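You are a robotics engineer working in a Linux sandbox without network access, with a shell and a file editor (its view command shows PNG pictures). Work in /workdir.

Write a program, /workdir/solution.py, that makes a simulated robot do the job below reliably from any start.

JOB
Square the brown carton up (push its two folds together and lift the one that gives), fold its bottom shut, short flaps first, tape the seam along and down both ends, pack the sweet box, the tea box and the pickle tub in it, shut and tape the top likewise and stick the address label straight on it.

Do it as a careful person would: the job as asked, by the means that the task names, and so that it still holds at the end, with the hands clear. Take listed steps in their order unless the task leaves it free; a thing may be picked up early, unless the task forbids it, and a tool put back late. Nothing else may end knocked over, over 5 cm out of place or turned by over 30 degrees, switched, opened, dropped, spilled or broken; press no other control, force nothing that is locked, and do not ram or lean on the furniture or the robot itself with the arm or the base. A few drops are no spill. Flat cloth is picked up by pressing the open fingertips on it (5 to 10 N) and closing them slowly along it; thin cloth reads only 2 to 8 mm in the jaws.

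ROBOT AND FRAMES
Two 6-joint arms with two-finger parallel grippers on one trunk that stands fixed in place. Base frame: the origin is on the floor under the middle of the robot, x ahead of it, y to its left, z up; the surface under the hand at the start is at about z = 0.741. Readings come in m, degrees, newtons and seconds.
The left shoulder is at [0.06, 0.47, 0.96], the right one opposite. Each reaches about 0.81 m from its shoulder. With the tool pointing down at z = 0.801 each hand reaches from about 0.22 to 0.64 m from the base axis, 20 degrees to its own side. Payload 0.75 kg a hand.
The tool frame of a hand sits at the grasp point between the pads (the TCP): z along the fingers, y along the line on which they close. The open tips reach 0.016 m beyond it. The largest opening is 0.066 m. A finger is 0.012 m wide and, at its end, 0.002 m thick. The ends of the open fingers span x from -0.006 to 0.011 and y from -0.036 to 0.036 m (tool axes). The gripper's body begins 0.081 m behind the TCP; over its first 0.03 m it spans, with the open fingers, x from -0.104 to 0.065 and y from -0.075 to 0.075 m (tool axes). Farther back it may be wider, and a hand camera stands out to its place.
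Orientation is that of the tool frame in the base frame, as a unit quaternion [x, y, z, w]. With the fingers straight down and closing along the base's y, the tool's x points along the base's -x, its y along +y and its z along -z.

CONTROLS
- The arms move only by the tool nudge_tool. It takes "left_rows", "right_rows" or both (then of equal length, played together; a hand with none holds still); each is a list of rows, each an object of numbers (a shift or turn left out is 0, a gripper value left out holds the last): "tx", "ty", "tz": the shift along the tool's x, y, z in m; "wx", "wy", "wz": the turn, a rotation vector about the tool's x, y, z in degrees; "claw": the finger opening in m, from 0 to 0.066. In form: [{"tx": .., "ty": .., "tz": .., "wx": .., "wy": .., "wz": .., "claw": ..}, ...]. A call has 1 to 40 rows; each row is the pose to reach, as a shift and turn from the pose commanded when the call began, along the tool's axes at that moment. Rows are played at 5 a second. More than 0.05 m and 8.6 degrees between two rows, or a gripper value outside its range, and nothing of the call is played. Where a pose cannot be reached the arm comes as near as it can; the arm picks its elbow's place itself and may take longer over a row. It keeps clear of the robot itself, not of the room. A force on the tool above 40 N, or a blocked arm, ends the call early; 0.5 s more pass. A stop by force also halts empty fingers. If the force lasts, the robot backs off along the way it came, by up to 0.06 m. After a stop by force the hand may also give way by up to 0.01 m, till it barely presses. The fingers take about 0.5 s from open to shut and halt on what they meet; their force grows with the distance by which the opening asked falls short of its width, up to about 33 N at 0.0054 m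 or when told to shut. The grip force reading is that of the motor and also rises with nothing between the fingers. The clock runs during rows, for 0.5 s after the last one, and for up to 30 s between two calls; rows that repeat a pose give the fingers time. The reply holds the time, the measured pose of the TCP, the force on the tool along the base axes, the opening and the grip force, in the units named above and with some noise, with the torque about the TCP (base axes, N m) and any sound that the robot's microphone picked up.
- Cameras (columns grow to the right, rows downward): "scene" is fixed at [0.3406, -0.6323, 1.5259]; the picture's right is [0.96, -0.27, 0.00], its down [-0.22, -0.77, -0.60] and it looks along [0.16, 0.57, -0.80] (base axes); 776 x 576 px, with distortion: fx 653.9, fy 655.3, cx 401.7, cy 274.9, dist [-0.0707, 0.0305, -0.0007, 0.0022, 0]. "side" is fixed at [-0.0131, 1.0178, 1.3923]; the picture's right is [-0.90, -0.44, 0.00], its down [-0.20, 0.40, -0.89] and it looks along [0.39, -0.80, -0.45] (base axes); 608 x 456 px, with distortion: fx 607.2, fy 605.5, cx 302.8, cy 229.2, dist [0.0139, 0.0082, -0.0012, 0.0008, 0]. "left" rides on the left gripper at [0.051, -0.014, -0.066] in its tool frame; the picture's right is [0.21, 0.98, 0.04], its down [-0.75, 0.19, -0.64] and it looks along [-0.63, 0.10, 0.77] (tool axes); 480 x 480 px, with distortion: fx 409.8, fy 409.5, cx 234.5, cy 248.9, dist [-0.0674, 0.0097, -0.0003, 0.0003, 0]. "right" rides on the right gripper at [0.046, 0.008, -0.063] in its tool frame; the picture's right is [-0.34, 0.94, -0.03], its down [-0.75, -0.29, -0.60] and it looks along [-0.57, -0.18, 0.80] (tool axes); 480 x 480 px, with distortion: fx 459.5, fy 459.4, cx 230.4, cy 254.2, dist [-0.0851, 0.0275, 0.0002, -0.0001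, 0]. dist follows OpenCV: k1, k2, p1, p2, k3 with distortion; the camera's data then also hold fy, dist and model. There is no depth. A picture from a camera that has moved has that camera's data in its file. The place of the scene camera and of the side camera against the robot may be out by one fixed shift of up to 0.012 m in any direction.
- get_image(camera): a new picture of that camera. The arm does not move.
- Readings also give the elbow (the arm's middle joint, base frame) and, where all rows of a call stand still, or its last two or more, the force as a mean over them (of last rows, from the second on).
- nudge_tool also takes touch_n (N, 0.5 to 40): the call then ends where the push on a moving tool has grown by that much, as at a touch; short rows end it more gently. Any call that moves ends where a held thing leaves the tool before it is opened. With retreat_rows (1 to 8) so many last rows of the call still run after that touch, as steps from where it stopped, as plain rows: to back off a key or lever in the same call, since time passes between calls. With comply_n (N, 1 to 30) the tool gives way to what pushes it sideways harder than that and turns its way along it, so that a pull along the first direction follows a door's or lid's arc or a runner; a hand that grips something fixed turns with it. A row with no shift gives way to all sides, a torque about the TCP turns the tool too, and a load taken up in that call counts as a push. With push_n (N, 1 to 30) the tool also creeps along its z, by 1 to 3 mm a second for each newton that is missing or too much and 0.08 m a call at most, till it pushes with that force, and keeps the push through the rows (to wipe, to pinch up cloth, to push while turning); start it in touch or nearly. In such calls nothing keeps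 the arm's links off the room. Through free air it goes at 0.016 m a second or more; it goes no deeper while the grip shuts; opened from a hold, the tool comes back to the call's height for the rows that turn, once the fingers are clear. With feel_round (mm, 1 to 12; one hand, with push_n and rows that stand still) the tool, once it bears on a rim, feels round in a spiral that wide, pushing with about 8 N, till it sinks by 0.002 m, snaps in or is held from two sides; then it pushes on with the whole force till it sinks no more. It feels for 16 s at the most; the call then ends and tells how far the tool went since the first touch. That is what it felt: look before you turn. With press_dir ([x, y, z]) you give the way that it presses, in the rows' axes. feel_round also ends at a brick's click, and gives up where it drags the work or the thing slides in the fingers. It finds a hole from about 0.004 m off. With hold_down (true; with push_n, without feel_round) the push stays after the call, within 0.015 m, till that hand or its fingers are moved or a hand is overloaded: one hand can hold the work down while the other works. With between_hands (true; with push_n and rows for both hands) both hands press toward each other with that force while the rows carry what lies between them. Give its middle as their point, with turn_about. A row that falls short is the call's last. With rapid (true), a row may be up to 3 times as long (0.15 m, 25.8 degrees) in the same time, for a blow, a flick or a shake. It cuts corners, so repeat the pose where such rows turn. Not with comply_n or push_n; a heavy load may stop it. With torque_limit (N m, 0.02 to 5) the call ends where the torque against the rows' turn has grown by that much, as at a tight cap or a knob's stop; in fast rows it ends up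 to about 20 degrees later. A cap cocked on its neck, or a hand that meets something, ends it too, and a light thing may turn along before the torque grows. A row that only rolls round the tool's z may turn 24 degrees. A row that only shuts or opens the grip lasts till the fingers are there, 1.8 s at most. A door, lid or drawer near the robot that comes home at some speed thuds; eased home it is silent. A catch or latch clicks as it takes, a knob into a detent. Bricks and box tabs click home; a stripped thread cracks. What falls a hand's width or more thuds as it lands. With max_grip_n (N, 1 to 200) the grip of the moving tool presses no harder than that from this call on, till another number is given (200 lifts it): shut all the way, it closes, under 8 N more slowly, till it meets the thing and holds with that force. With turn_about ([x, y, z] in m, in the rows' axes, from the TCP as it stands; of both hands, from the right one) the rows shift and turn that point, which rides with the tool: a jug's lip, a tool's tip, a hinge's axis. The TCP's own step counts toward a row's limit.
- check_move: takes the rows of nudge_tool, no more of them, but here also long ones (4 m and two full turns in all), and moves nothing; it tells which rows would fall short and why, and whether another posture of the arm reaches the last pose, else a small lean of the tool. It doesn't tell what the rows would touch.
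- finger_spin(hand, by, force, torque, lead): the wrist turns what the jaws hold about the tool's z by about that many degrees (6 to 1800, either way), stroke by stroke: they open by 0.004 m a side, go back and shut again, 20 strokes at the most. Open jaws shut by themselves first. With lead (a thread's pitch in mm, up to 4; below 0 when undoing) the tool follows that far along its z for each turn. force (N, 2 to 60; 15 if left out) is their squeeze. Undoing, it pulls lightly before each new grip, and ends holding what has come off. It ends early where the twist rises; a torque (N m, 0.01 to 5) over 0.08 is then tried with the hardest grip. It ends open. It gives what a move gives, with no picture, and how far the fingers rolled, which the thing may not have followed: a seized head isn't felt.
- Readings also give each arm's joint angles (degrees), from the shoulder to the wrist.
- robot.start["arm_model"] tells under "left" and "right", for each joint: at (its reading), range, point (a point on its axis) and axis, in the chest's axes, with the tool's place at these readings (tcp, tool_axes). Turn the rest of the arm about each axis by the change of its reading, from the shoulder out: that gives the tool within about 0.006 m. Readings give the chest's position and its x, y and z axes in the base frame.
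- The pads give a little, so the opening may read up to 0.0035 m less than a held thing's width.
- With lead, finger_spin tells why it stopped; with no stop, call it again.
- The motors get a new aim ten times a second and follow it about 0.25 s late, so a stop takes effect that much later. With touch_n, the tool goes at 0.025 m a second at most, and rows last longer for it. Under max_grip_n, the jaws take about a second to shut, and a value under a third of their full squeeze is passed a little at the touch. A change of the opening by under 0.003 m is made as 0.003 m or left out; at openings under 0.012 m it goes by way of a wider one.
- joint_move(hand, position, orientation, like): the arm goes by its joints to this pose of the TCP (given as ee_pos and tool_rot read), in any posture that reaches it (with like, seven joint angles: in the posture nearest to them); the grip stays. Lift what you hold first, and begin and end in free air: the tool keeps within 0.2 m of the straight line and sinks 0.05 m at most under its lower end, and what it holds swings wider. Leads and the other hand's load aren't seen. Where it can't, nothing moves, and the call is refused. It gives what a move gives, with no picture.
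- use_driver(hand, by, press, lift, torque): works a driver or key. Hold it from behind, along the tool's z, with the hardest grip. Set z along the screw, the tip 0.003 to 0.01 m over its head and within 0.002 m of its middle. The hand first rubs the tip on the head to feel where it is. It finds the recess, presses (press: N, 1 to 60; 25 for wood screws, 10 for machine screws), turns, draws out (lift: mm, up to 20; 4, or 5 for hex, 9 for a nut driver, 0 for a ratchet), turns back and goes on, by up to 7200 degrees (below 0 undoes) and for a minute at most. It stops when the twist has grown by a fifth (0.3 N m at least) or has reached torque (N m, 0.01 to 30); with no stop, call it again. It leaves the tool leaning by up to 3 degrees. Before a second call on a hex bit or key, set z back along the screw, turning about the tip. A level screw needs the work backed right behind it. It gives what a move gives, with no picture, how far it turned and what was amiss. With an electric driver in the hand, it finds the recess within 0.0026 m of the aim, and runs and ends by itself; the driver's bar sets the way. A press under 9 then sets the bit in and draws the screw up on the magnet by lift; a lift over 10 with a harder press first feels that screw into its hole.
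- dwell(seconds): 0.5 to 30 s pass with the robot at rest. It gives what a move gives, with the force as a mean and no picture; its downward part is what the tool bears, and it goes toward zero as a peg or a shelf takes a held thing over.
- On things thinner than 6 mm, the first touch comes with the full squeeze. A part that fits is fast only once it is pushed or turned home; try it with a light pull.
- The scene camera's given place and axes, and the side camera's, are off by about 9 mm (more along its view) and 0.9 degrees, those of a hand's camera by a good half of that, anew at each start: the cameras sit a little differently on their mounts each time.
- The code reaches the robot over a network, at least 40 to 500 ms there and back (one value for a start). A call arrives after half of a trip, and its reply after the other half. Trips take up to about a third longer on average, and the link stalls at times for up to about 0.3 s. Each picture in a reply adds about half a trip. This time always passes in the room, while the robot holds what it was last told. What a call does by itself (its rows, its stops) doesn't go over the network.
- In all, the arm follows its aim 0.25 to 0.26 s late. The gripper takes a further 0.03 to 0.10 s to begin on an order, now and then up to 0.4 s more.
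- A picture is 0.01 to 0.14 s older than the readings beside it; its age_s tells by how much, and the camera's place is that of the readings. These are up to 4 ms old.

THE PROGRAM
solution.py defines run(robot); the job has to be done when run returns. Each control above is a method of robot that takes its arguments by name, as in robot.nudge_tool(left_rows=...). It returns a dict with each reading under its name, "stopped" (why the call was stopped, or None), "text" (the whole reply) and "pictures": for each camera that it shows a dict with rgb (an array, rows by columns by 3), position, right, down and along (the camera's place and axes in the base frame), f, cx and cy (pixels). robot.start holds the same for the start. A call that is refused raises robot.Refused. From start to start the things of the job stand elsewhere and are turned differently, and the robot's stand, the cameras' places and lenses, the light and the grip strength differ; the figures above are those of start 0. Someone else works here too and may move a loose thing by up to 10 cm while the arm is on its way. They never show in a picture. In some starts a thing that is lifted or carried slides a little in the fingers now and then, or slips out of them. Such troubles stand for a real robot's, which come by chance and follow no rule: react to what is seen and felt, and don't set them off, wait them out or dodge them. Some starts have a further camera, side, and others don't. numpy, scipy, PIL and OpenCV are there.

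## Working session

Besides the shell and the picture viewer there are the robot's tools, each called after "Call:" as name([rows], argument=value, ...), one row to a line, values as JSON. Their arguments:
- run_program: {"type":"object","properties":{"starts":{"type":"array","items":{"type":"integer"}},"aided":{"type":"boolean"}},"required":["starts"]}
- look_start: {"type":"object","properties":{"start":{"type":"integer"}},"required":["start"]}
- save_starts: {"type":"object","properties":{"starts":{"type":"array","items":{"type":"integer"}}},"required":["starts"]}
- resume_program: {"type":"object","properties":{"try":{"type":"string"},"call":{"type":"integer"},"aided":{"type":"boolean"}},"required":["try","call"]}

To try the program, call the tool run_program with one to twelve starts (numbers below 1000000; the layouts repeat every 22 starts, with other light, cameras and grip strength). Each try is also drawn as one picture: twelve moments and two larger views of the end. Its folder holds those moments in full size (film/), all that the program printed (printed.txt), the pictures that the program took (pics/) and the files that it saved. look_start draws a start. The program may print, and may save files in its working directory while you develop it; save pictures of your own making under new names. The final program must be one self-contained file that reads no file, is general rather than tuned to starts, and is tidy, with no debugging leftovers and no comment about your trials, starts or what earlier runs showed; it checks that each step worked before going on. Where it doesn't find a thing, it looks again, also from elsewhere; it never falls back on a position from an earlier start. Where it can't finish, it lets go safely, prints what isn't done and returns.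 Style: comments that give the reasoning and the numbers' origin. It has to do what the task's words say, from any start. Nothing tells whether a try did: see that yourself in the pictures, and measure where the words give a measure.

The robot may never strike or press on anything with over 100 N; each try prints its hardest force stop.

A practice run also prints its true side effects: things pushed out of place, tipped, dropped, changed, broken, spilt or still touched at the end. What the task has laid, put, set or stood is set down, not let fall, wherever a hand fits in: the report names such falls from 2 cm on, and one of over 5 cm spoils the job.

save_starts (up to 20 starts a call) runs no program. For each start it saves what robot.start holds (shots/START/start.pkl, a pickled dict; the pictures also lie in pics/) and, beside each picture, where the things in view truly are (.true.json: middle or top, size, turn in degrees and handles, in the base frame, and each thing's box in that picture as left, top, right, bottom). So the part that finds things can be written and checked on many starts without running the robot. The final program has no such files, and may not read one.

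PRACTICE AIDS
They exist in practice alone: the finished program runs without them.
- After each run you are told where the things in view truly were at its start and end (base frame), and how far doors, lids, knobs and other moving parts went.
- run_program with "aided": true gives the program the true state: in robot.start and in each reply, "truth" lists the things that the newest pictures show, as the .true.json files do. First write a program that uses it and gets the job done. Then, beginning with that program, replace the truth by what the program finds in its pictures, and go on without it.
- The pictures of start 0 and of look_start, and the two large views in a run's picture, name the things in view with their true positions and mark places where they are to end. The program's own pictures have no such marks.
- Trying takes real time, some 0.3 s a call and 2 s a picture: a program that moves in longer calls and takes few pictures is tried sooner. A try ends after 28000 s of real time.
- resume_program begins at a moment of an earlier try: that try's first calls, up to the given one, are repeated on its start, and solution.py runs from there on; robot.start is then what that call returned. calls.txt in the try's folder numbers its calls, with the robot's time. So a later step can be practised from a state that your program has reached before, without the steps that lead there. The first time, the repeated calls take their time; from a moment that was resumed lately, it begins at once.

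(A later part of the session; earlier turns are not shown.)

```bash
cd /workdir && cat src/f_moves.py
```

```text
# ======================================================================== the moves

CARD = ('carton',)
FRONT_TIP, REAR_TIP = np.array([.010, 0, .0155]), np.array([-.001, 0, .0155])     # corners of the fingers' ends


def lifted(pose, height):
    return pose.shifted(UP * height)


def outer_tip(R, outward):
    """The end of that open finger which lies toward `outward`."""
    return TIP + EY * OPEN / 2 * np.sign(R[:, 1] @ outward)


# ------------------------------------------------------------------------ squaring up

FLAT_MIDDLE = Pose((WIDTH / 2, 0, -BOARD))


def sliding(flat, spot):
    """The flat carton's poses on its way to lie with its middle on the spot."""
    return [(flat.pose @ FLAT_MIDDLE).toward(spot, t) @ FLAT_MIDDLE.inv() for t in np.linspace(0, 1, 5)]


def lies_at(flat, spot):
    here = flat.pose @ FLAT_MIDDLE
    return norm(spot.p - here.p) < .015 and spot.angle_to(here) < 5


def dragging(flat, spot, hand):
    """Fingertips, pressed on both ends of the flat carton, take it along."""
    options, over = [], .03 + WIDTH * sind(flat.corner)
    for across, dip, roll in itertools.product((0, -.1, .1), (80, 70, 62, 55), (180, 90, -90)):
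        points = [pose @ [WIDTH / 2 - SIDE[hand] * .155, across, .005] for pose in sliding(flat, spot)]
        way = [with_tip(point, pointing(point - shoulder(hand), dip, roll)) for point in points]
        options.append((abs(across) * .05 - dip * 4e-4, [lifted(way[0], over), *way, lifted(way[-1], over)]))
    return Move(hand, 0., options, CARD, ['table'])


def stopping(flat):
    """The left fingertips stand on the table before the left fold; if the hand has to swerve, only one of them meets it."""
    along, options = unit(level(flat.pose.R[:, 0])), []
    for dip, swerve, (roll, tip) in itertools.product((68, 60, 54), (0, 25, -25), ((0, FRONT_TIP), (180, REAR_TIP))):
        R = pointing(rot(UP, swerve) @ along, dip, roll)
        stop = with_tip(flat.edge(0) - BOARD * along + .001 * UP, R, tip + (outer_tip(R, along) - TIP) * bool(swerve))
        options.append(((68 - dip) * 5e-4 + abs(swerve) * 4e-4, [lifted(stop, .04), stop]))
    return Move('left', OPEN, options, CARD, ['table'])


GIVING = ((2, 16), (8, 16), (16, 15), (26, 10), (38, 6), (50, 4), (60, 4))       # the corner, and the push on the fold there


def popping(flat):
    """The right fingertips push the right fold toward the left one and take it up in its arc."""
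    along = unit(level(flat.pose.R[:, 0]))
    folds = [flat.at(flat.pose, corner).edge(2) - BOARD * along for corner, _ in GIVING]
    options = []
    for dip, roll, tip in ((76, 0, FRONT_TIP), (68, 0, FRONT_TIP), (82, 0, FRONT_TIP), (73, 180, REAR_TIP), (62, 180, REAR_TIP)):
        way = [with_tip(fold, pointing(-along, dip, roll), tip) for fold in [folds[0] + .022 * along, *folds]]
        options.append((abs(dip - 76) * 4e-4 + roll * 2e-5, [lifted(way[0], .03), *way], tip))
    return Move('right', OPEN, options, CARD, ['table'])


GIVEN = 9.              # from this corner on, the carton has given
OPENED = 18.            # the corner to which it then springs back as a rule
SQUARISH = 58.          # from this corner on, a short flap goes in between the long ones
CREASED = 14.           # and leaning in by so much, it keeps the tube square
OVERBENT = 168.         # aimed at this corner, the soft arms bend the tube to about 135 degrees; it springs back to 75


def bent(spot, corner):
    """The standing tube with that corner, its diagonal from fold to fold kept along the spot's x."""
    skew = azimuth([LENGTH + WIDTH * cosd(corner), WIDTH * sind(corner)])
    return standing(spot @ placed((np.interp(corner, [OPENED, 93], [.05, 0]), 0, .006), -skew), corner)


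def holding_tube(spot, roll, slant):
    """The right hand's hold on the back bottom flap, in that flap's axes. It slants so as to reach farther."""
    flap = bent(spot, OPENED).flap(BACK, BOTTOM)
    return flap.inv() @ Pose(flap @ [0, .063, 0], pointing(-flap.R[:, 2], 90, roll) @ rot(EY, -slant * np.sign(roll)))


def marching(tube, spot, corner):
    """The tube, upright and just off the table, on its way from its own place to the spot."""
    here = standing(placed([*tube.middle[:2], spot.p[2] + .006], azimuth(tube.pose.R[:, 0])), corner)
    return [here.at(lifted(here.pose.toward(bent(spot, corner).pose, t), .014)) for t in np.linspace(0, 1, 4)]


def raising(tube, spot, first=OPENED):
    """The right hand takes the tube by its back bottom flap, stands it on the spot and follows its bending from the corner `first` on."""
    options = []
    for roll, slant, dip in itertools.product((90, -90), (35, 50, 20, 0), (35, 45)):
        hold = holding_tube(spot, roll, slant)
        way = [bent(spot, corner).flap(BACK, BOTTOM) @ hold for corner in np.linspace(first, OVERBENT, 6)]
        if tube:
            flap, march = tube.flap(BACK, BOTTOM), [shape.flap(BACK, BOTTOM) @ hold for shape in marching(tube, spot, first)]
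            # The gripper is too wide to come level to a flap so near the table as that of the lying tube.
            take = flap @ hold if tube.stands else Pose(flap @ [0, .063, -.003], pointing(tube.pose.R[:, 1], dip, roll) @ rot(EY, -slant * np.sign(roll)))
            rise = [Pose(take.p + (march[0].p - take.p) * [t, t, sind(90 * t)], take.toward(march[0], t).R) for t in np.arange(0, 1, .2)]
            way = [take.shifted(height * UP - .035 * tube.pose.R[:, 1]) for height in (.06, 0)] + rise + march + way
        options.append((abs(slant - 35) * 3e-4 + (dip - 35) * 8e-4, way, hold))
    return Move('right', .04, options, CARD)


def rearing(tube, spot):
    """Where the trunk bars the way to that flap, the hand first takes the lying tube by its right fold and stands it on the spot."""
    flat, along, options = tube.at(tube.pose, FLAT.corner), unit(level(tube.pose.R[:, 0])), []
    march = [shape.pose for shape in marching(flat, spot, flat.corner)]
    for roll, slant, dip in itertools.product((90, -90), (30, 45, 15, 0), (27, 35)):
        take, pinch, hold = (Pose(point - .015 * along, pointing(-along, angle, roll) @ rot(EY, slant * np.sign(roll)))
                             for point, angle in ((tube.edge(2) - .002 * UP, dip), (flat.edge(2) + .07 * UP, 14), (flat.edge(2), 0)))
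        way = [pose @ flat.pose.inv() @ hold for pose in (lifted(flat.pose, .14), *march, lifted(march[-1], -.021))]
        options.append((abs(slant - 30) * 2e-4 + dip * 4e-4,
                        [take.shifted(.04 * along + height * UP) for height in (.05, 0)] + [take, pinch, *way, way[-1].back(.07)]))
    return Move('right', .046, options, CARD)


def pushing_wall(tube, dip, roll, gap=0.):
    """Shut fingers on the left wall, near the left fold, pointing at the other fold but for 15 degrees."""
    return with_tip(tube.wall(LEFT) @ [.05, -.015, -BOARD - gap], pointing(rot(UP, -15) @ (tube.edge(2) - tube.edge(0)), dip, roll))


def bending(spot, corner=OPENED):
    options = []
    for dip, roll in itertools.product((14, 25), (0, 180)):
        way = [pushing_wall(bent(spot, c), dip, roll) for c in np.linspace(corner, OVERBENT, 6)]
        options.append((dip * 2e-4 + roll * 1e-5, [pushing_wall(bent(spot, corner), dip, roll, .045), *way], (dip, roll)))
    return Move('left', 0., options, CARD)


def travelling(carton, goal, swerve):
    """The standing carton on its way to be `goal`. It turns about its middle, whose way bulges that far toward the robot."""
    start, end = (Pose(c.middle, c.pose.R) for c in (carton, goal))
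    return [carton.at(start.toward(end, t).shifted(-swerve * sind(180 * t) * EX) @ start.inv() @ carton.pose) for t in np.linspace(0, 1, 7)]


def carrying(stages):
    """A hand takes the open carton through its stages by an upright flap. The tube is lifted; on its taped bottom the carton slides."""
    carton, options = stages[0], []
    hand, walls, lift = ('right', (FRONT, BACK), .014) if carton.upper == BOTTOM else ('left', (LEFT,), 0)
    for (k, wall), roll, slant in itertools.product(enumerate(walls), (90, -90), (0, 20, -20, 35, -35)):
        flap = carton.flap(wall, carton.upper)
        hold = carton.pose.inv() @ Pose(flap @ [0, .058, 0], pointing(flap.R[:, 2], 90, roll) @ rot(EY, slant))
        take, *_, leave = way = [stage.pose @ hold for stage in stages]
        options.append((k * .004 + abs(slant) * 2e-4, [lifted(take, .045), take, *(lifted(pose, lift) for pose in way), leave, lifted(leave, .045)]))
    return Move(hand, .03, options, CARD)


# ------------------------------------------------------------------------ folding flaps
# A flap is named by `side`, the unit vector from the lid's middle to its wall, in the lid's axes.

DOWN = 90.                  # a shut flap's angle
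FOLD = np.linspace(0, DOWN, 10)
SPRING = 42.                # degrees by which a crease springs back
FOLDED = 35.                # a flap that leans in by more than this has been right down
AJAR = range(-44, 53, 16)   # about where a long flap may stand that nothing holds down


def is_short(side):
    return abs(side[0]) > .5


def on_flap(lid, side, angle, out, along=0.):
    """The point on the flap's outer face that lies `out` from its crease."""
    crease = side * (LENGTH + BOARD) / 2 - UP * BOARD + EY * along if is_short(side) else side * (WIDTH + BOARD) / 2 + EX * along
    return lid @ (crease + out * (cosd(angle) * UP - sind(angle) * side) + BOARD / 2 * (cosd(angle) * side + sind(angle) * UP))


def folding_force(lid, side, angle, out, rest=0.):
    """What bends the flap so far. A short crease gives at 0.3 to 0.4 N m: after 10 degrees when new, later once it has been bent."""
    torque = (.3 + .1 * abs(angle) / 90) * (1 if is_short(side) else LENGTH / WIDTH)
    share = np.clip((angle - rest) / (SPRING + 10 if abs(rest) > 15 else 10), -1, 1)
    return -torque * share / out * lid.R @ (cosd(angle) * side + sind(angle) * UP)


def closing_force(lid, side, angle, out, rest):
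    """The same for a push from outside, which meets the flap only where that stands."""
    return folding_force(lid, side, max(angle, rest), out, rest)


def creasing(lid):
    """The left hand folds the near short flap of the tube that the right hand holds. Its two fingers square the tube."""
    options = []
    for dip, roll in itertools.product((32, 40), (0, 180)):
        way = [with_tip(on_flap(lid, -EX, f, np.interp(f, [0, 90], [.062, .052]), .01), pointing(lid.R[:, 0], dip, roll)) for f in FOLD]
        options.append((dip * 3e-4, [way[0].shifted(-.045 * lid.R[:, 0]), *way]))
    return Move('left', OPEN, options, CARD)


def near_short(lid):
    options = []
    for dip, swerve in itertools.product((35, 42), (0, -12)):
        way = [with_tip(on_flap(lid, -EX, f, .052, -.008), lid.R @ pointing(heading(swerve), dip, 180), FRONT_TIP - .002 * EX) for f in FOLD]
        options.append((dip * 4e-4 - swerve * 4e-4, [way[0].shifted(-.025 * lid.R[:, 0]), *way]))
    return Move('left', .03, options, CARD)


def far_short(lid):
    """One open finger draws the far short flap down; then each finger stands on one of the short flaps."""
    options = []
    for dip, swerve in itertools.product((76, 70, 64), (0, 10, -10)):
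        R = lid.R @ pointing(heading(90 + swerve), dip)
        way = [with_tip(on_flap(lid, EX, f, np.interp(f, [0, 90], [.062, .069]), -.016 + (76 - dip) * .001), R, outer_tip(R, lid.R[:, 0]))
               for f in FOLD[:-1]]
        span = with_tip(lid @ [0, -.016 + (76 - dip) * .0005, -BOARD / 2], R)
        options.append(((76 - dip) * 8e-4 + abs(swerve) * 4e-4, [way[0].shifted(lid.R @ [.02, 0, .04]), *way, span]))
    return Move('right', OPEN, options, CARD)


def wrung(rest):
    """The angle to which a flap that stood at `rest` springs back when it has been wrung."""
    return np.interp(rest, [-45, 0, 35], [5, 20, 35])


def wringing(lid, rest):
    """The left jaws take the far long flap by its end and turn it inward. A push on the upright flap would slide the carton away."""
    crease, options = EY * (WIDTH + BOARD) / 2, []
    for dip, roll in itertools.product((25, 32, 18), (180, 0)):
        upright = with_tip(crease + [-.065, 0, .035], pointing(EX, dip, roll))
        way = [lid @ upright.turned(EX, f, crease) for f in (*np.linspace(rest, 57, 8), wrung(rest) + 8)]
        options.append((abs(dip - 25) * 4e-4 - roll * 2e-5, [way[0].back(.06), *way, way[-1].back(.06)]))
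    return Move('left', .036, options, CARD)


def long_fold(rest):
    """Angles and distances from the crease at which to push a long flap. While it leans outward, only its edge can be reached."""
    angles = np.linspace(rest, 90, 12)
    return list(zip(angles, np.interp(angles, [-25, 0, 40, 90], [.07, .06, .06, .054])))


def far_long(lid, rest):
    options = []
    for dip, swerve in itertools.product((58, 52), (0, -10)):
        way = [with_tip(on_flap(lid, EY, f, out, -.075), lid.R @ pointing(heading(swerve - 20 * cosd(f)), dip - 12 * cosd(f), 180), FRONT_TIP)
               for f, out in long_fold(rest)]
        options.append(((58 - dip) * 1e-3 - swerve * 6e-4, [way[0].shifted(.022 * lid.R[:, 1]), *way]))
    return Move('left', 0., options, CARD)


def near_long(lid, rest):
    """The hand swerves as the flap goes down, so that its rail passes that of the left hand."""
    options = []
    for along, dip, swerve in itertools.product((-.035, -.015), (55, 49, 60), (26, 14)):
        way = [with_tip(on_flap(lid, -EY, f, out, along) + lid.R @ [0, np.interp(f, [-45, 0], [-.006, 0]), np.interp(f, [60, 90], [0, .003])],
                        lid.R @ pointing(heading(90 + np.interp(f, [-20, 70], [0, swerve])), np.interp(f, [-45, 0, 90], [35, dip - 8, dip])))
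               for f, out in long_fold(rest)]
        options.append((along * .2 + abs(dip - 55) * 2e-4 - swerve * 3e-4, [way[0].shifted(-.022 * lid.R[:, 1]), *way]))
    return Move('right', 0., options, CARD)


SPLAY = np.arange(20, -81, -10.)


def splayed(spot):
    carton = standing(spot, upper=TOP)
    carton.flaps.update({(FRONT, TOP): -45., (BACK, TOP): -45.})
    return carton


def splaying(lid, hand):
    """Shut fingers hook a long flap outward."""
    side, options = EY * SIDE[hand], []
    for swerve, dip, roll in itertools.product((0, 20, 40, -20), (68, 58), (0, 180)):
        R = lid.R @ pointing(rot(UP, swerve * SIDE[hand]) @ -side, dip, roll)
        way = [with_tip(on_flap(lid, side, f, .058) - .006 * lid.R @ (cosd(f) * side + sind(f) * UP), R) for f in SPLAY]
        options.append((abs(swerve) * 1e-4 + roll * 1e-5 - dip * 5e-4, [lifted(way[0], .05), *way]))
    return Move(hand, 0., options, CARD)


def pressing_lid(lid, hand, x, y, opening, dips, swerves=(0, 20, 40, -20), rolls=(0, 180), above=.035):
    """Both fingertips on the shut lid; with no swerve, from the hand's own side."""
    presses = [(abs(swerve - swerves[0]) * 1e-4 + roll * 2e-5 + k * .003,
                with_tip(lid @ [x, y, BOARD / 2], lid.R @ pointing(heading(SIDE[hand] * (swerve - 90)), dip, roll)))
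               for swerve in swerves for roll in rolls for k, dip in enumerate(dips)]
    return Move(hand, opening, [(cost, [lifted(press, above), press]) for cost, press in presses], CARD)


# ------------------------------------------------------------------------ taping

# In the gun's axes: the middle of its roller, and the hand's hold. The hand slants so far along the
# handle that this rests against it before the gun's half kilogram has turned it by 2 degrees between the pads.
ROLLER, ROLLER_RADIUS = np.array([.140, -.049, .029]), .012
GUN_HOLD = Pose((-.036, -.017, .020), pointing(EX, 42))
HANDLE = .022                       # its width in the jaws
WALL, ROOF = END + ROLLER_RADIUS, BOARD / 2 + ROLLER_RADIUS     # the roller's middle when it runs on an end wall, and on the lid
HOVER = .075, ROOF + .026           # where it is held over the seam for the left hand's camera
HANG = np.array([0, .0095, -.0035])     # by so much it hangs beside its reading there, as a rule
TAIL = .048                         # the leaflet shows the tape about 5 cm down the ends


def taking_gun(pose):
    hold = pose @ GUN_HOLD
    return Move('right', .04, [(0, [lifted(hold.back(.07), .05), hold.back(.04), hold, lifted(hold.back(.03), .04)])], ['tape gun'], ['table'], least=.002)


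def shifting_gun(pose, goal):
    """The hand takes the handle from above and slides the gun over the table."""
    options = []
    for dip, roll, x, askew in itertools.product((80, 70, 95, 110, 50), (180, 0), (-.085, -.06), (0, 20, -20)):
        way = [pose.toward(goal, t) @ Pose((x, -.017, .031), pointing(heading(askew * (t == 0)), dip, roll)) for t in (0, .35, .7, 1)]
        if dip > 60 or not roll:
            options.append((abs(dip - 80) * 2e-4 + x * .1 + abs(askew) * 5e-4, [lifted(way[0], .06), *way, lifted(way[-1], .05)]))
    return Move('right', .048, options, ['tape gun'], ['table'])


def righting_gun(pose, goal):
    """Lifted by the end of its handle, the overturned gun swings in the jaws and hangs. It is turned round and laid down over its nose."""
    options, butt, length = [], np.array([-.12, -.017, .03]), .275
    arc = [goal @ Pose(butt * [1, 1, cosd(a)] + [length * (1 - cosd(a)), 0, length * sind(a)], pointing(EX, 70 - a / 4)) for a in range(90, -1, -10)]
    for dip, askew, spin in itertools.product((85, 70, 100, 115), (0, 20, -20), (180, -180)):
        take = pose @ Pose(butt, pointing(heading(askew), dip, 180))
        hang = Pose(goal @ [-.04, 0, length + .03], pose.R @ pointing(heading(askew), 90, 180))
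        spin += wrap(azimuth(goal.R[:, 0]) - azimuth(pose.R[:, 0]) - askew, 360)
        options.append((abs(dip - 85) * 2e-4 + abs(askew) * 5e-4,
                        [lifted(take, .06), take, *(hang.turned(UP, spin * t, hang.p) for t in np.linspace(0, 1, 5)), lifted(arc[0], .02), *arc, lifted(arc[-1], .05)]))
    return Move('right', .055, options, ['tape gun'], ['table'])


def rolling(lid, x, z, slope):
    """The hand's pose with the roller at (x, z) over the seam. At slope 0 the gun points along the seam, at 90 down."""
    R = axes_zx(-lid.R[:, 1], lid.R @ [cosd(slope), 0, -sind(slope)])
    # The tape sticks only within 15 mm of the seam. Till it has run on the lid for a while, the gun hangs so in the jaws
    # that the roller is 9 mm too far left; and under the push on the far wall, the soft wrist swings it 6 mm farther.
    return Pose(lid @ [x, np.interp(x, [-.07, .03, END, WALL], [-.002, -.009, -.009, -.015]), z] - R @ ROLLER, R) @ GUN_HOLD


def taping(lid, gun):
    """`far` and `near` are the gun's slopes low on the end walls. On the near one, the blade cuts from about 30 degrees on."""
    options = [((108 - far) * 4e-4 + near * 1.5e-3, [rolling(lid, *at) for at in (
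        (WALL + .016, HOVER[1] + .005, 84), (WALL + .02, -TAIL - .006, far), (WALL, -TAIL, far), (WALL, 0, far), (WALL, ROOF + .012, 90), (END, ROOF, 85), (.04, ROOF, 85),
        (-.078, ROOF, 60), (-END, ROOF, 38), (-WALL, 0, near - 5), (-WALL, -.038, near), (-WALL, -.038, 55), (-WALL - .03, -.035, 55))], far, near)
        for far in (108, 100, 94) for near in (19, 22, 25)]
    return Move('right', .022, options, CARD, load=gun.boxes(GUN_HOLD.inv()))


def spanning(lid):
    """A finger on each long flap. They come from so high that they also shut flaps that have sprung up again."""
    return pressing_lid(lid, 'left', -.075, 0, .048, (58, 52), (90, 80), (180,), .07)


def steadying(lid):
    return pressing_lid(lid, 'left', 0, .055, .05, (52, 45))


# ------------------------------------------------------------------------ turning over

def axle_way(start, goal):
    """The poses of the axle about which the carton is turned over; with each, how far it has rolled and the right hand's dip."""
    below, above = start.lid.shifted(-UP * (CREASE[FRONT] + .01)), goal.lid.shifted(-UP * (CREASE[FRONT] - .01))
    high = below.toward(above, .5)
    high = lifted(high, below.p[2] + .1 - high.p[2])
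    return ([(below, 0, 10), (lifted(below, .03), 0, 4), (lifted(below, .08), 0, 0)] + [(high, roll, 0) for roll in range(0, 181, 15)]
            + [(lifted(above, height), 180, dip) for height, dip in ((.1, 0), (.05, 0), (.012, 8), (-.002, 10))])


def tumbling(start, goal):
    """The carton's shapes as it is turned over, whichever way round. At the end it may lag by 15 degrees."""
    way = axle_way(start, goal)
    return [start.at(axle @ Pose(R=rot(EY, sense * min(roll, 165))) @ way[0][0].inv() @ start.pose) for axle, roll, _ in way[3:] for sense in (1, -1)]


def turning(start, goal, hand):
    """The hands squeeze the long walls, lift the carton, roll it over and set it down.

    The shut left fingers are only a pivot. The open right ones turn the carton, and they
    hold it by friction only while they stand nearly square to the wall.
    """
    stages = axle_way(start, goal)
    if hand == 'left':
        manners = [((swerve + dip) * 5e-4, [pointing(heading(swerve - 90), dip, 180)] * len(stages)) for swerve in (18, 30, 42) for dip in (18, 28)]
    else:
        manners = [(abs(first) * 2e-4, [rot(EX, -dip) @ rot(EY, first + way_round * roll) @ pointing(EY, 0) for _, roll, dip in stages])
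                   for way_round in (1, -1) for first in (0, 20, -20)]
    options = []
    for cost, turns in manners:
        way = [with_tip(axle @ (EY * SIDE[hand] * (WIDTH / 2 + BOARD + .001)), axle.R @ R) for (axle, _, _), R in zip(stages, turns)]
        options.append((cost, [way[0].back(.025), *way, way[-1].back(.025)], [-SIDE[hand] * axle.R[:, 1] for axle, _, _ in stages]))
    return Move(hand, 0. if hand == 'left' else OPEN, options, CARD)


# ------------------------------------------------------------------------ goods and label

GENTLE = 10.                            # N: holds the goods, and light cartons bear it
TAKING_DIPS = (75, 62, 50, 40)          # the flatter the hand, the farther it reaches
LEANS = (0, 10, -10, 18, -18)


def good_hold(good, dip):
    """The hand's hold in the axes of a packet or tub: across its width, the camera toward the arm."""
    return with_tip(UP * (good.size[2] - .019) + EX * .012 * cosd(dip), pointing(EX, dip, 180))


def alike(good, pose):
    """All poses in which the thing looks as it does in this one."""
    return [pose @ placed((0, 0, 0), turn) for turn in np.arange(0, 360, good.period)]


def taking(good, pose, hand, dip, leans=(0,)):
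    """The hand comes from a little way back, where its camera sees the whole thing. It may lean away from a neighbour."""
    options = []
    for same, lean in itertools.product(alike(good, pose), leans):
        hold = same @ good_hold(good, dip).turned(EX, lean, UP * (good.size[2] - .019))
        options.append((abs(lean) * .002, [lifted(hold, .07).shifted(-.04 * (sind(dip) + cosd(dip)) * same.R[:, 0]), lifted(hold, .035), hold]))
    return Move(hand, OPEN, options, [good.name], ['table'], least=0.)


def packing(lid, good, place, dips=(78, 72, 66), least=-.006):
    """Place -1 and 1 are the carton's ends, 0 its middle. The goods go along the right wall, which leaves room for the camera.

    The gripper is nearly as wide as the carton is long, so it leans to set a packet down at an end, on its inner edge first.
    It may brush the flaps, which yield.
    """
    options = []
    for dip, play, lean in itertools.product(dips, (.007, .016, .028), (20, 24) if place else (0,)):
        floor = lid @ [place * (.038 + good.size[1] / 2), (good.size[0] - WIDTH) / 2 + play, BOARD * (.5 + abs(place)) - 2 * CREASE[FRONT]]
        low = (placed(floor, azimuth(-lid.R[:, 1])) @ good_hold(good, dip)).turned(lid.R[:, 1], -place * lean, floor - lid.R[:, 0] * place * good.size[1] / 2)
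        over = low.shifted(lid.R @ [-place * .012, .006, .06])
        options.append((lean * 2e-4 - dip * 2e-4, [over.shifted(lid.R @ [-place * .02, .02, .13]), over, low], dip))
    return Move('left', good.size[1], options, [good.name], ['table'], least=least)


PINCH = .016            # how far the fingers reach over the label's free end
LABEL_SIDE = .03        # the leaflet shows it beside the seam, lengthwise


def label_axes(pitch, swerve, roll):
    """Tool axes, in the label's, with the jaws' faces parallel to its width."""
    return rot(EY, pitch) @ pointing(heading(swerve), 0, roll)


def laying_label(lid, swerve, roll):
    """The label's far end touches down first; the hand then swings down about it, and at last slides off its near end."""
    points = [np.array([.057 - .096 * cosd(up), LABEL_SIDE, .004 + .096 * sind(up)]) for up in (43, 33, 23, 13, 3)]
    points = [points[0] + .04 * UP, *points, points[-1] + [-.035, 0, .007], points[-1] + [-.055, 0, .035]]
    options = [(abs(pitch - 30) * 4e-4, [lid @ with_tip(point, label_axes(pitch, swerve, roll)) for point in points]) for pitch in (30, 36)]
    return Move('left', 0., options, touches=CARD)


def taking_label(label, lid, can):
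    """The jaws close on the label's free end, from above and below, and peel it off backward and upward.

    They come to it askew if need be, but only in a manner in which they `can` lay it on the lid.
    """
    options = []
    manners = [manner for manner in itertools.product(range(-60, 61, 15), (90, -90)) if can(laying_label(lid, *manner))]
    for pitch, (swerve, roll) in itertools.product((15, 25, 33), manners):
        pinch = label.pose @ with_tip(np.array([PINCH - label.size[0] / 2, 0, label.size[2]]), label_axes(pitch, swerve, roll))
        out = -label.pose.R[:, 0]
        options.append((pitch * 3e-4 + abs(swerve) * 4e-4, [pinch.shifted(.025 * out), pinch, pinch.shifted(.03 * out + .04 * UP)], swerve, roll))
    return Move('left', .024, options, touches=[label.name], least=.006)
```

```bash
cd /workdir && cat src/e_find.py
```

```text
# ======================================================================== finding the things

TABLE = .741                    # the table's height as the task gives it, until it has been measured
FLAT = Carton(Pose(UP * BOARD))
FLAT_TOP = FLAT.boxes(without=[FRONT, RIGHT, *itertools.product((FRONT, RIGHT), (BOTTOM, TOP))])

# How far the robot's readings are expected to be out, in the order of Arm.errors, and the scene camera's.
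ARM_DOUBT = np.concatenate([np.radians([.6, .6, .6, 3, 3, 3]), [.003] * 3, np.radians([.5] * 3), [.005] * 3, np.radians([.4] * 3)])
SCENE_DOUBT = np.concatenate([[.01] * 3, np.radians([1] * 3)])
# Swerve, dip and roll of the views that calibrate an arm. They differ widely, so that each joint's error shows.
SURVEY = ((-25, 60, 40), (30, 42, 100), (0, 80, 160), (-45, 38, 200), (30, 50, 260), (-30, 60, 330))


def flat_top(x):
    """The upper layer of the flat carton; x is its place and turn, then its height and two tilts."""
    x = np.concatenate([x, [TABLE, 0, 0][len(x) - 3:]])
    pose = Pose((x[0], x[1], x[3]), rot(UP, x[2]) @ from_vec(np.radians([x[4], x[5], 0])))
    return [b.moved(pose) for b in FLAT_TOP]


def flat_in_view(view, guess, counts):
    """Where the flat carton seems to lie to a camera that is not calibrated, and its edges there; or None."""
    spans = (.032, .032, 8)
    x = [*scan([view], flat_top, around(guess, spans, counts), spans), TABLE]
    x = search([view], flat_top, x, (.012, .012, 2, .024), 9)[0]
    x, share, edges = polish([view], flat_top, [*x, 0, 0], (.03, .03, 6, .03, 6, 6), reaches=(12, 8, 5, 3, 2))
    return (x[:3], edges[0]) if share > .45 else None


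def calibrate(body, views, guess):
    """Fit the errors of both arms and of the cameras, so that all views show the same flat carton.

    Gives the carton's place and the views that agree with it, or None if too few do.
    """
    sightings = [s for view in views if view.arm and (s := flat_in_view(view, guess, (3, 3, 2)))]
    if len(sightings) < 6:
        return None
    needed = .7 * len(sightings)
    first = np.append(np.median([x for x, _ in sightings], axis=0), TABLE)
    # From afar a crease passes for an edge, so the scene camera searches less than a flap's length round.
    sightings += [s for view in views if not view.arm and (s := flat_in_view(view, first[:3], (1, 1, 1)))]
    doubt = np.concatenate([ARM_DOUBT, ARM_DOUBT, SCENE_DOUBT, [.1, .1, 20, .01]])
    edges = [e for _, e in sightings]

    def shape(z):
        body.left.errors, body.right.errors, body.scene_errors, change = np.split(z * doubt, [18, 36, 42])
        for view in views:
            view.place()
        return flat_top(first + change)

    def misses(z):
        plates = shape(z)
        return np.concatenate([e.misses(plates) for e in edges] + [1.5 * z])

    z = np.zeros(len(doubt))
    for scale, reach in ((20, 0), (3, 0), (1, 6), (1, 3), (.7, 2)):
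        z = np.clip(least_squares(misses, z, loss='soft_l1', f_scale=scale, max_nfev=6).x, -4, 4)
        if reach:
            plates = shape(z)
            edges = [Edges(view, plates, reach).match() for view in views]
    good = [e.view for e in edges if e.share(plates) > .45 and (e.view.arm or np.abs(z[36:42]).max() < 3.5)]
    counts = [sum(view.arm is arm for view in good) for arm in body.arms]
    return (first + (z * doubt)[42:], good) if min(counts) >= 3 and sum(counts) > needed else None


class Bench:
    """What is known of the table and of the things on it."""

    def __init__(self, body):
        self.body, self.sight, self.height, self.carton = body, Sight(body), TABLE, None
        # The usual sizes; the true ones are measured.
        self.goods = [Packet('sweet box', 'pink', (.1, .055, .036)), Packet('tea box', 'green', (.081, .05, .04)),
                      Tub('pickle tub', 'yellow', (.056, .056, .043))]
        self.label = Label('address label', 'white', (.114, .076, .075))
        self.gun = Gun('tape gun', 'red', (.07, .06, .055))

    def enter(self, thing, pose):
        thing.pose = pose
        self.body.things[thing.name] = thing.boxes()

    def enter_carton(self, carton):
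        self.carton = carton
        self.body.things['carton'] = carton.boxes()
        return carton

    def patches(self, thing, views, bar):
        """(view, outline, middle, area) of the patches that may belong to the thing."""
        top = self.height + thing.size[2]
        taken = self.body.solids(without=[name for name in self.body.things if name == thing.name or name not in ('leaflet', 'counter', 'tape gun')])
        return [(view, *patch) for view in views for patch in self.sight.patches(view, thing.colour, bar, top)
                if .15 < patch[2] / thing.area < 4.5 and taken.distance(np.array([[*patch[1], top]]))[0] > .005]

    def fit(self, thing, patches, guess, doubt):
        """The pose near the guess (x, y, yaw) that explains the patches there, on how many whole outlines it rests, and a score."""
        def corners(x):
            return placed((x[0], x[1], self.height), x[2]) @ thing.corners(x[3:])

        radius = np.linalg.norm(thing.corners(thing.size)[:, :2], axis=1).max() + .01
        near = [patch for patch in patches if norm(patch[2] - guess[:2]) < radius]
        sightings = [(view, np.concatenate([patch[1] for patch in group])) for view, group in itertools.groupby(near, lambda patch: patch[0])]
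        blinds = [b for name, boxes in self.body.things.items() if name not in (thing.name, 'table', 'counter') for b in boxes]
        while sightings:
            x, misses, seen = fit_outline(sightings, corners, thing.faint, [*guess, *thing.size], [*doubt, *[thing.size_doubt] * 3], blinds)
            if misses.max() < thing.roughness:
                return placed((x[0], x[1], self.height), x[2]), seen.sum(), seen @ (thing.roughness - misses + .0005)
            del sightings[misses.argmax()]
        return None, 0., 0.

    def spot(self, thing, views, bar=0):
        """Find the thing anywhere in the views and note its place; False if they do not show it well."""
        patches = self.patches(thing, views, bar)

        def support(middle):
            return sum(max([min(area / thing.area, 1) for v, _, m, area in patches if v is view and norm(m - middle) < .04] + [0])
                       for view in views)

        fits, tried = [], []
        for middle in sorted((patch[2] for patch in patches), key=support, reverse=True):
            if len(tried) < 4 and all(norm(middle - m) > .04 for m in tried):
                tried.append(middle)
                fits += [self.fit(thing, patches, [*middle, yaw], (.1, .1, 200)) for yaw in np.arange(-60, min(thing.period - 60, 90), 60)]
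        fits = [(score, pose) for pose, seen, score in fits if seen > .7]
        if fits:
            pose = max(fits, key=lambda fit: fit[0])[1]
            self.enter(thing, placed(pose.p, wrap(azimuth(pose.R[:, 0]), thing.period)))
        return bool(fits) or not bar and self.spot(thing, views, 1)

    def confirm(self, thing, view):
        """Whether a close view shows the thing about where it is thought to be. Its place is refined by that."""
        for bar in (0, 1):
            pose, seen, _ = self.fit(thing, self.patches(thing, [view], bar), [*thing.pose.p[:2], azimuth(thing.pose.R[:, 0])], (.01, .01, 5))
            if seen > .05:
                self.enter(thing, pose)
                return True
        return False

    def lies_still(self, thing, view):
        """Whether a view from too near to show its outline has the thing's colour where its top should be."""
        return self.sight.share(view, thing.colour, thing.pose @ thing.top()) > .42

    def seek(self, thing, arm, views=()):
        """Look for the thing where it was last, then from higher up and all over the table."""
        if views and self.spot(thing, views):
            return
        views = []
        looks = [(arm, thing.pose @ thing.middle, *way) for way in ((.33, 0, 65), (.42, 25, 55))] if thing.pose else []
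        for hand in (arm, self.body.other(arm)):
            looks += [(hand, np.array([x, y * SIDE[hand.hand], self.height]), .45, swerve, 60)
                      for x, y, swerve in ((.42, .2, -20), (.55, .1, 20), (.35, .05, 0), (.5, .4, 0), (.4, .6, 0))]
        for look in looks:
            with suppress(NoRoom):
                views = [self.sight.look(*look), *views[:1]]
                if self.spot(thing, views + self.sight.overview()):
                    return
        raise Failed(f'the {thing.name} is nowhere to be seen')

    def review(self, arm):
        """Someone may have moved the goods. Those that the scene camera does not show in their places are looked for."""
        views = self.sight.overview()
        for good in self.goods:
            if not any(view.sees(good.pose @ good.top()).mean() > .5 and self.lies_still(good, view) for view in views):
                self.seek(good, arm)

    def gun_overturned(self, arm):
        """Find the gun after a fall. If it lies on its hub, it is entered by its handle as though it lay the right way up."""
        gun, sight = self.gun, self.sight
        with suppress(Failed):
            self.seek(gun, arm)
            if sight.share(sight.look(arm, gun.pose @ gun.hub, .3, dip=75), gun.colour, gun.pose @ disc(gun.hub, .025)) > .75:
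                return False
        handle = Handle(gun.name, gun.colour, (.12, .018, .043))
        handle.pose = gun.pose
        self.seek(handle, arm)
        view = sight.look(arm, handle.pose.p, .33, dip=75)

        def warmth(pose):
            """Beyond one end of the handle there is wood, beyond the other the gun's steel side."""
            return np.nan_to_num(sight.tones(view, pose @ disc(np.array([.005, -.017, .055]), .012))[:, 1:], nan=.2).sum()

        self.enter(gun, min((handle.pose @ placed((0, 0, 0), turn) @ Pose((.093, .017, 0)) for turn in (0, 180)), key=warmth))
        return True

    def track(self, views, shift=.015, corners=None, flaps=None):
        """Fit the carton's place to the views; also its corner, within (least, most), and some flaps, each near one of its given angles."""
        last, flaps = self.carton, flaps or {}
        unsure = [4 + list(last.flaps).index(key) for key in flaps]
        sure = [k for k in range(12) if k not in unsure]

        def carton_at(x):
            carton = last.at(last.pose, x[3])
            carton.pose = carton.pose.shifted(level(last.middle - carton.middle)).turned(UP, x[2], last.middle).shifted([x[0], x[1], x[4]])
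            carton.flaps.update(zip(flaps, x[5:]))
            return carton

        def shape(x):
            return carton_at(x).boxes()

        def ranked(seeds, spans, count, only):
            return [x for x, _ in sorted((search(views, shape, x, spans, count, only=only) for x in seeds), key=lambda found: -found[1])]

        def refined(x, only):
            x = ranked([x], .35 * spans, 7, only)[0]
            for k, angles in enumerate(flaps.values()):
                swing = np.eye(len(x))[5 + k]
                found = [search(views, shape, x + swing * (angle - angles[0]), 9 * swing, 11, only=[unsure[k]]) for angle in angles]
                # A flap that is seen edge on gives no evidence, so the first angle holds unless another is clearly better.
                x = max(found, key=lambda fit: fit[1] + 8 * (fit is found[0]))[0]
            return polish(views, shape, x, [*spans[:4], .002] + [5] * len(flaps), reaches=(5, 3, 2))[:2]

        low, high = corners or (last.corner, last.corner)
        x = np.array([0, 0, 0, (low + high) / 2, 0, *(angles[0] for angles in flaps.values())])
        spans = np.array([.016, .016, 7, min(8, (high - low) / 2), 0] + [0] * len(flaps))
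        n = int(np.ceil(shift / .016))
        seeds = around(x, spans, [n, n, min(n, 3), int((high - low) / 16.1) + 1] + [1] * (len(x) - 4))
        x, share = max((refined(x, only) for only in [None] + [sure] * bool(flaps) for x in ranked(seeds, spans, 7, only)[:3]), key=lambda fit: fit[1])
        # The right place finds about half of the edges; a wrong one up to a quarter, by chance.
        return self.enter_carton(carton_at(x)) if share > .3 else None

    def watch(self, arms, shift=.015, corners=None, flaps=None):
        """Find the carton with the scene camera and those of the given arms; failing that, from other sides and farther round."""
        for distance, swerve, dip in ((.36, 0, 55), (.42, 30, 50), (.5, -20, 60)):
            views = []
            for arm in arms:
                with suppress(NoRoom):
                    views.append(self.sight.look(arm, self.carton.middle + .02 * UP, distance, swerve, dip))
            if self.track(views + self.sight.overview(), shift, corners, flaps):
                return self.carton
            shift = min(4 * shift, .11)
        raise Failed('the carton is not to be seen as it should be')

    def shows_bare(self, views, normal, spots):
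        """Whether one of the spots, in the lid's axes, looks like the card beside it in each view. Tape is yellower, or it shines."""
        lid = self.carton.lid
        rows, seen = [lid @ (spots + EY * y) for y in (0, -.05, .05)], [np.full(len(spots), np.nan)]
        for view in views:
            if unit(view.pose.p - rows[0].mean(0)) @ lid.R @ normal > .2:
                on, *beside = (self.sight.tones(view, row) for row in rows)
                yellower, lighter = np.fmax(*((on - card)[:, 1:].sum(1) for card in beside)), np.fmin(*((on - card)[:, 0] for card in beside))
                seen.append(np.fmax(yellower + np.maximum(lighter, 0), lighter / 2))
        # Bare card varies by up to 0.05; tape gives 0.6, and still 0.12 where a sheen cancels its colour.
        return (np.fmax.reduce(seen) < .09).any()

    def taped(self):
        """Whether no bare spot is to be seen along the seam or down its ends, if need be from a second side."""
        faces, views = [(UP, block(np.linspace(-.09, .09, 13), (0,), (BOARD / 2 + .001,)))], []
        faces += [(end * EX, block((end * (END + .001),), (0,), (-.013, -.02, -.027, -.034))) for end in (-1, 1)]
        for distance, turn, dip in ((.3, 0, 42), (.24, -25, 58)):
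            for arm, end, swerve in ((self.body.left, -1, 15), (self.body.right, 1, -55)):
                with suppress(NoRoom):
                    views.append(self.sight.look(arm, self.carton.lid @ [end * .08, 0, -.01], distance, swerve + turn, dip))
            if not any(self.shows_bare(views, *face) for face in faces):
                return True
        return False

    def find_roller(self, view, guess):
        """The middle of the gun's roller near the guess, both in the lid's axes, from a view along the seam; or None.

        The tape runs down round the roller, so it shows as an orange band with a square lower end.
        """
        steps = np.arange(-60, 61) * .001
        tones = view.tones_at(view.pixels(self.carton.lid @ (guess + block((0,), steps, steps)))) - CARD_TONE
        orange = np.nan_to_num(np.sign(tones[:, 1:].sum(1) - .28)).reshape(len(steps), -1).astype(np.float32)
        orange = cv2.morphologyEx(orange, cv2.MORPH_CLOSE, np.ones((1, 9)))     # across the roller's highlight
        wide, high, rim = 51, round(2000 * ROLLER_RADIUS), 6       # mm
        band = np.pad(np.ones((wide, high), np.float32), ((rim, rim), (rim, 0)), constant_values=-1)
        _, match, _, (z, y) = cv2.minMaxLoc(cv2.matchTemplate(orange, band, cv2.TM_CCORR) / band.size)
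        return guess + [0, steps[y + rim + wide // 2], steps[z + rim + high // 2]] if match > .5 else None

    def packed(self, good):
        """Whether the good is seen in the carton. The camera stands a little aside, since from straight above a lid may shine."""
        lid, middle = self.carton.lid, good.pose @ good.middle
        view = self.sight.look(self.body.left, middle - np.copysign(.06, (lid.inv() @ middle)[0] + .02) * lid.R[:, 0], .3, 0, 84)
        return any(self.carton.covers(patch[2]) for bar in (0, 1) for patch in self.patches(good, [view], bar))

    def labelled(self):
        """Whether white is seen where the label should lie, clear of the tape, which may shine."""
        points = self.carton.lid @ block(np.linspace(-.04, .04, 9), LABEL_SIDE + np.linspace(0, .025, 4), (BOARD / 2,))
        return self.sight.share(self.sight.look(self.body.right, points.mean(0), .3, 0, 65), self.label.colour, points) > .4

    def find_flat(self):
        """A first, rough sight of the flat carton."""
        middle = np.array([.43, -.16, TABLE])
        for arm, distance in ((None, 0), (self.body.right, .55), (self.body.left, .55), (self.body.right, .45)):
            with suppress(NoRoom):
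                view = self.sight.look(arm, middle - .06 * EY, distance, 0, 70) if arm else self.sight.picture()
                if sighting := flat_in_view(view, [*middle[:2], -90], (6, 7, 5)):
                    return sighting[0]
        raise Failed('the carton is nowhere to be seen')

    def survey(self):
        """Look at the flat carton from many sides, calibrate the robot on it, and find everything else."""
        body, sight = self.body, self.sight
        # Until the things are known, the hands keep above the low ones and before the leaflet.
        body.things = {'table': [Box(Pose(), (.15, 1.2), (-1, 1), (.6, .84))], 'leaflet': [Box(Pose(), (.5, 1.2), (-1, .1), (.6, 1.02))]}
        for attempt in range(3):
            overviews, guess, views = [sight.picture()], self.find_flat(), []
            middle = placed((*guess[:2], TABLE), guess[2]) @ [WIDTH / 2, 0, 0]
            body.things['leaflet'] = [Box(Pose(), (middle[0] + .17, 1.2), (-1, .1), (.6, 1.02))]
            for arm, targets in ((body.left, [(.42, .3, TABLE)]), (body.right, [middle - .33 * EY])):
                with suppress(NoRoom):
                    overviews += [sight.look(arm, np.array(target), .5, 0, 75) for target in targets]
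            for arm in (body.right, body.left):
                overviews.append(sight.picture())
                for swerve, dip, roll in SURVEY[::1 if arm.q[5] > 0 else -1]:
                    with suppress(NoRoom):
                        views.append(sight.look(arm, middle, .38 + .03 * attempt, swerve, dip, roll))
                with suppress(NoRoom):
                    overviews.append(sight.look(arm, middle + [.03, .3 * SIDE[arm.hand], 0], .48, 0, 62))
            views += [view for view in overviews if not view.arm] + [sight.picture()]
            if calibrated := calibrate(body, views, guess):
                return self.find_things(*calibrated, overviews)
        raise Failed('the pictures of the flat carton do not agree')

    def find_things(self, x, good, overviews):
        body, sight = self.body, self.sight
        for arm in body.arms:
            arm.take_stock()
        views = list(dict.fromkeys(good + [view for view in overviews if any(view.arm is other.arm for other in good)]))
        for view in views:
            view.place()
        self.height = x[3]
        self.enter_carton(Carton(placed((x[0], x[1], x[3] + BOARD), x[2])))
        sight.learn_casts(views, np.concatenate([b.pose @ (block((-.6, 0, .6), (-.6, 0, .6), (1,)) * b.half) for b in flat_top(x)]))
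        self.find_table(views)
        self.find_leaflet(views, x)
        self.seek(self.gun, body.right, views)
        for thing in (self.label, *self.goods):
            self.seek(thing, body.left, views)
        self.find_room(views)

    def find_room(self, views):
        """Note the places where goods can wait: on the table, and on the counter beside it where that is seen to be bare."""
        cell, shape, views = .01, (50, 42), [view for view in views if view.arm]
        for target, roll in (((.22, .12, 0), 180), ((.1, .25, 0), 110), ((.28, .28, 0), 250)):
            with suppress(NoRoom):
                views.append(self.sight.look(self.body.left, self.table @ target, .45, 0, 75, roll))
        corner = self.table @ Pose((0, .025, 0))
        grid = corner @ (block(*map(range, shape), (0,)) * cell)
        seen, bare = np.zeros((2, *shape), np.uint8)
        for view in views:
            light = np.where(view.sees(grid, margin=0), view.tones_at(view.pixels(grid))[:, 0], 0).reshape(shape).astype(np.float32)
            least, most = (limit(light, np.ones((3, 3))) for limit in (cv2.erode, cv2.dilate))
            seen |= least > 0
            bare |= (least > 4.1) & (most - least < .15)
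        clutter = cv2.connectedComponentsWithStats(seen & ~bare)[2][1:, :4] * cell
        self.body.things['counter'] = [Box(corner, (x, x + deep), (y, y + wide), (0, .05)) for y, x, wide, deep in clutter]
        self.places = np.concatenate([self.table @ block(np.arange(.05, .4, .025), np.arange(-.5, -.05, .025), (0,)),
                                      grid[cv2.erode(bare, np.ones((13, 13)), borderValue=0).ravel() > 0][::5]])

    def find_table(self, views):
        """Its near left corner: the one that takes in the most wood and the least else."""
        grid = block(np.arange(.1, .7, .008), np.arange(-.28, .65, .008), (self.height,))
        gaps = Solids(self.carton.boxes()).distance(grid)
        # Most of what lies round the carton is wood. The floor and the counter are less than half as warm as that.
        warmth = np.array([self.sight.tones(view, grid)[:, 1:].sum(1) for view in views])
        warmth /= np.nanmedian(warmth[:, (gaps > .01) & (gaps < .06) & (grid[:, 0] > self.carton.middle[0] - .05)])
        wood = np.clip(np.nansum(np.sign(warmth - .5) + .2, axis=0), -2, 2) * (gaps > .005)
        lines, corners = np.arange(-1, 1, .004), []
        for yaw in range(-25, 26):
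            x, y, _ = (grid @ rot(UP, yaw)).T
            within = np.histogram2d(-x, y, lines, weights=wood)[0].cumsum(0).cumsum(1)
            i, k = np.unravel_index(within.argmax(), within.shape)
            corners.append((within.max(), yaw, -lines[i + 1], lines[k + 1]))
        _, yaw, x, y = max(corners)
        self.table = placed((0, 0, self.height), yaw) @ Pose((x, y, 0))
        top = self.table @ block(np.arange(.02, .45, .013), np.arange(-.5, -.02, .03), (0,))
        self.sight.wood = np.nanpercentile([self.sight.tones(view, top)[:, 2] for view in views], 96)
        self.body.things['table'] = [Box(Pose(), (.1, 1.3), (-1.2, 1), (.6, self.height))]
        # Things lie on the counter to the left, too.
        self.body.things['counter'] = [Box(self.table, (0, .7), (-.01, .5), (0, .055))]

    def find_leaflet(self, views, flat):
        """It stands behind the carton."""
        spans = (.03, .03, 5, 0)
        x = scan(views, leaflet_sheet, around([flat[0] + .25, flat[1] - .09, 0, self.height], spans, (5, 8, 5, 1)), spans, pale)
        x = polish(views, leaflet_sheet, x, spans, pale)[0]
        foot = placed((x[0], x[1], self.height), x[2])
        self.body.things['leaflet'] = [Box(foot @ Pose(R=rot(EY, -62)), (0, .3), (-.212, .212), (-.16, .002))]
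```

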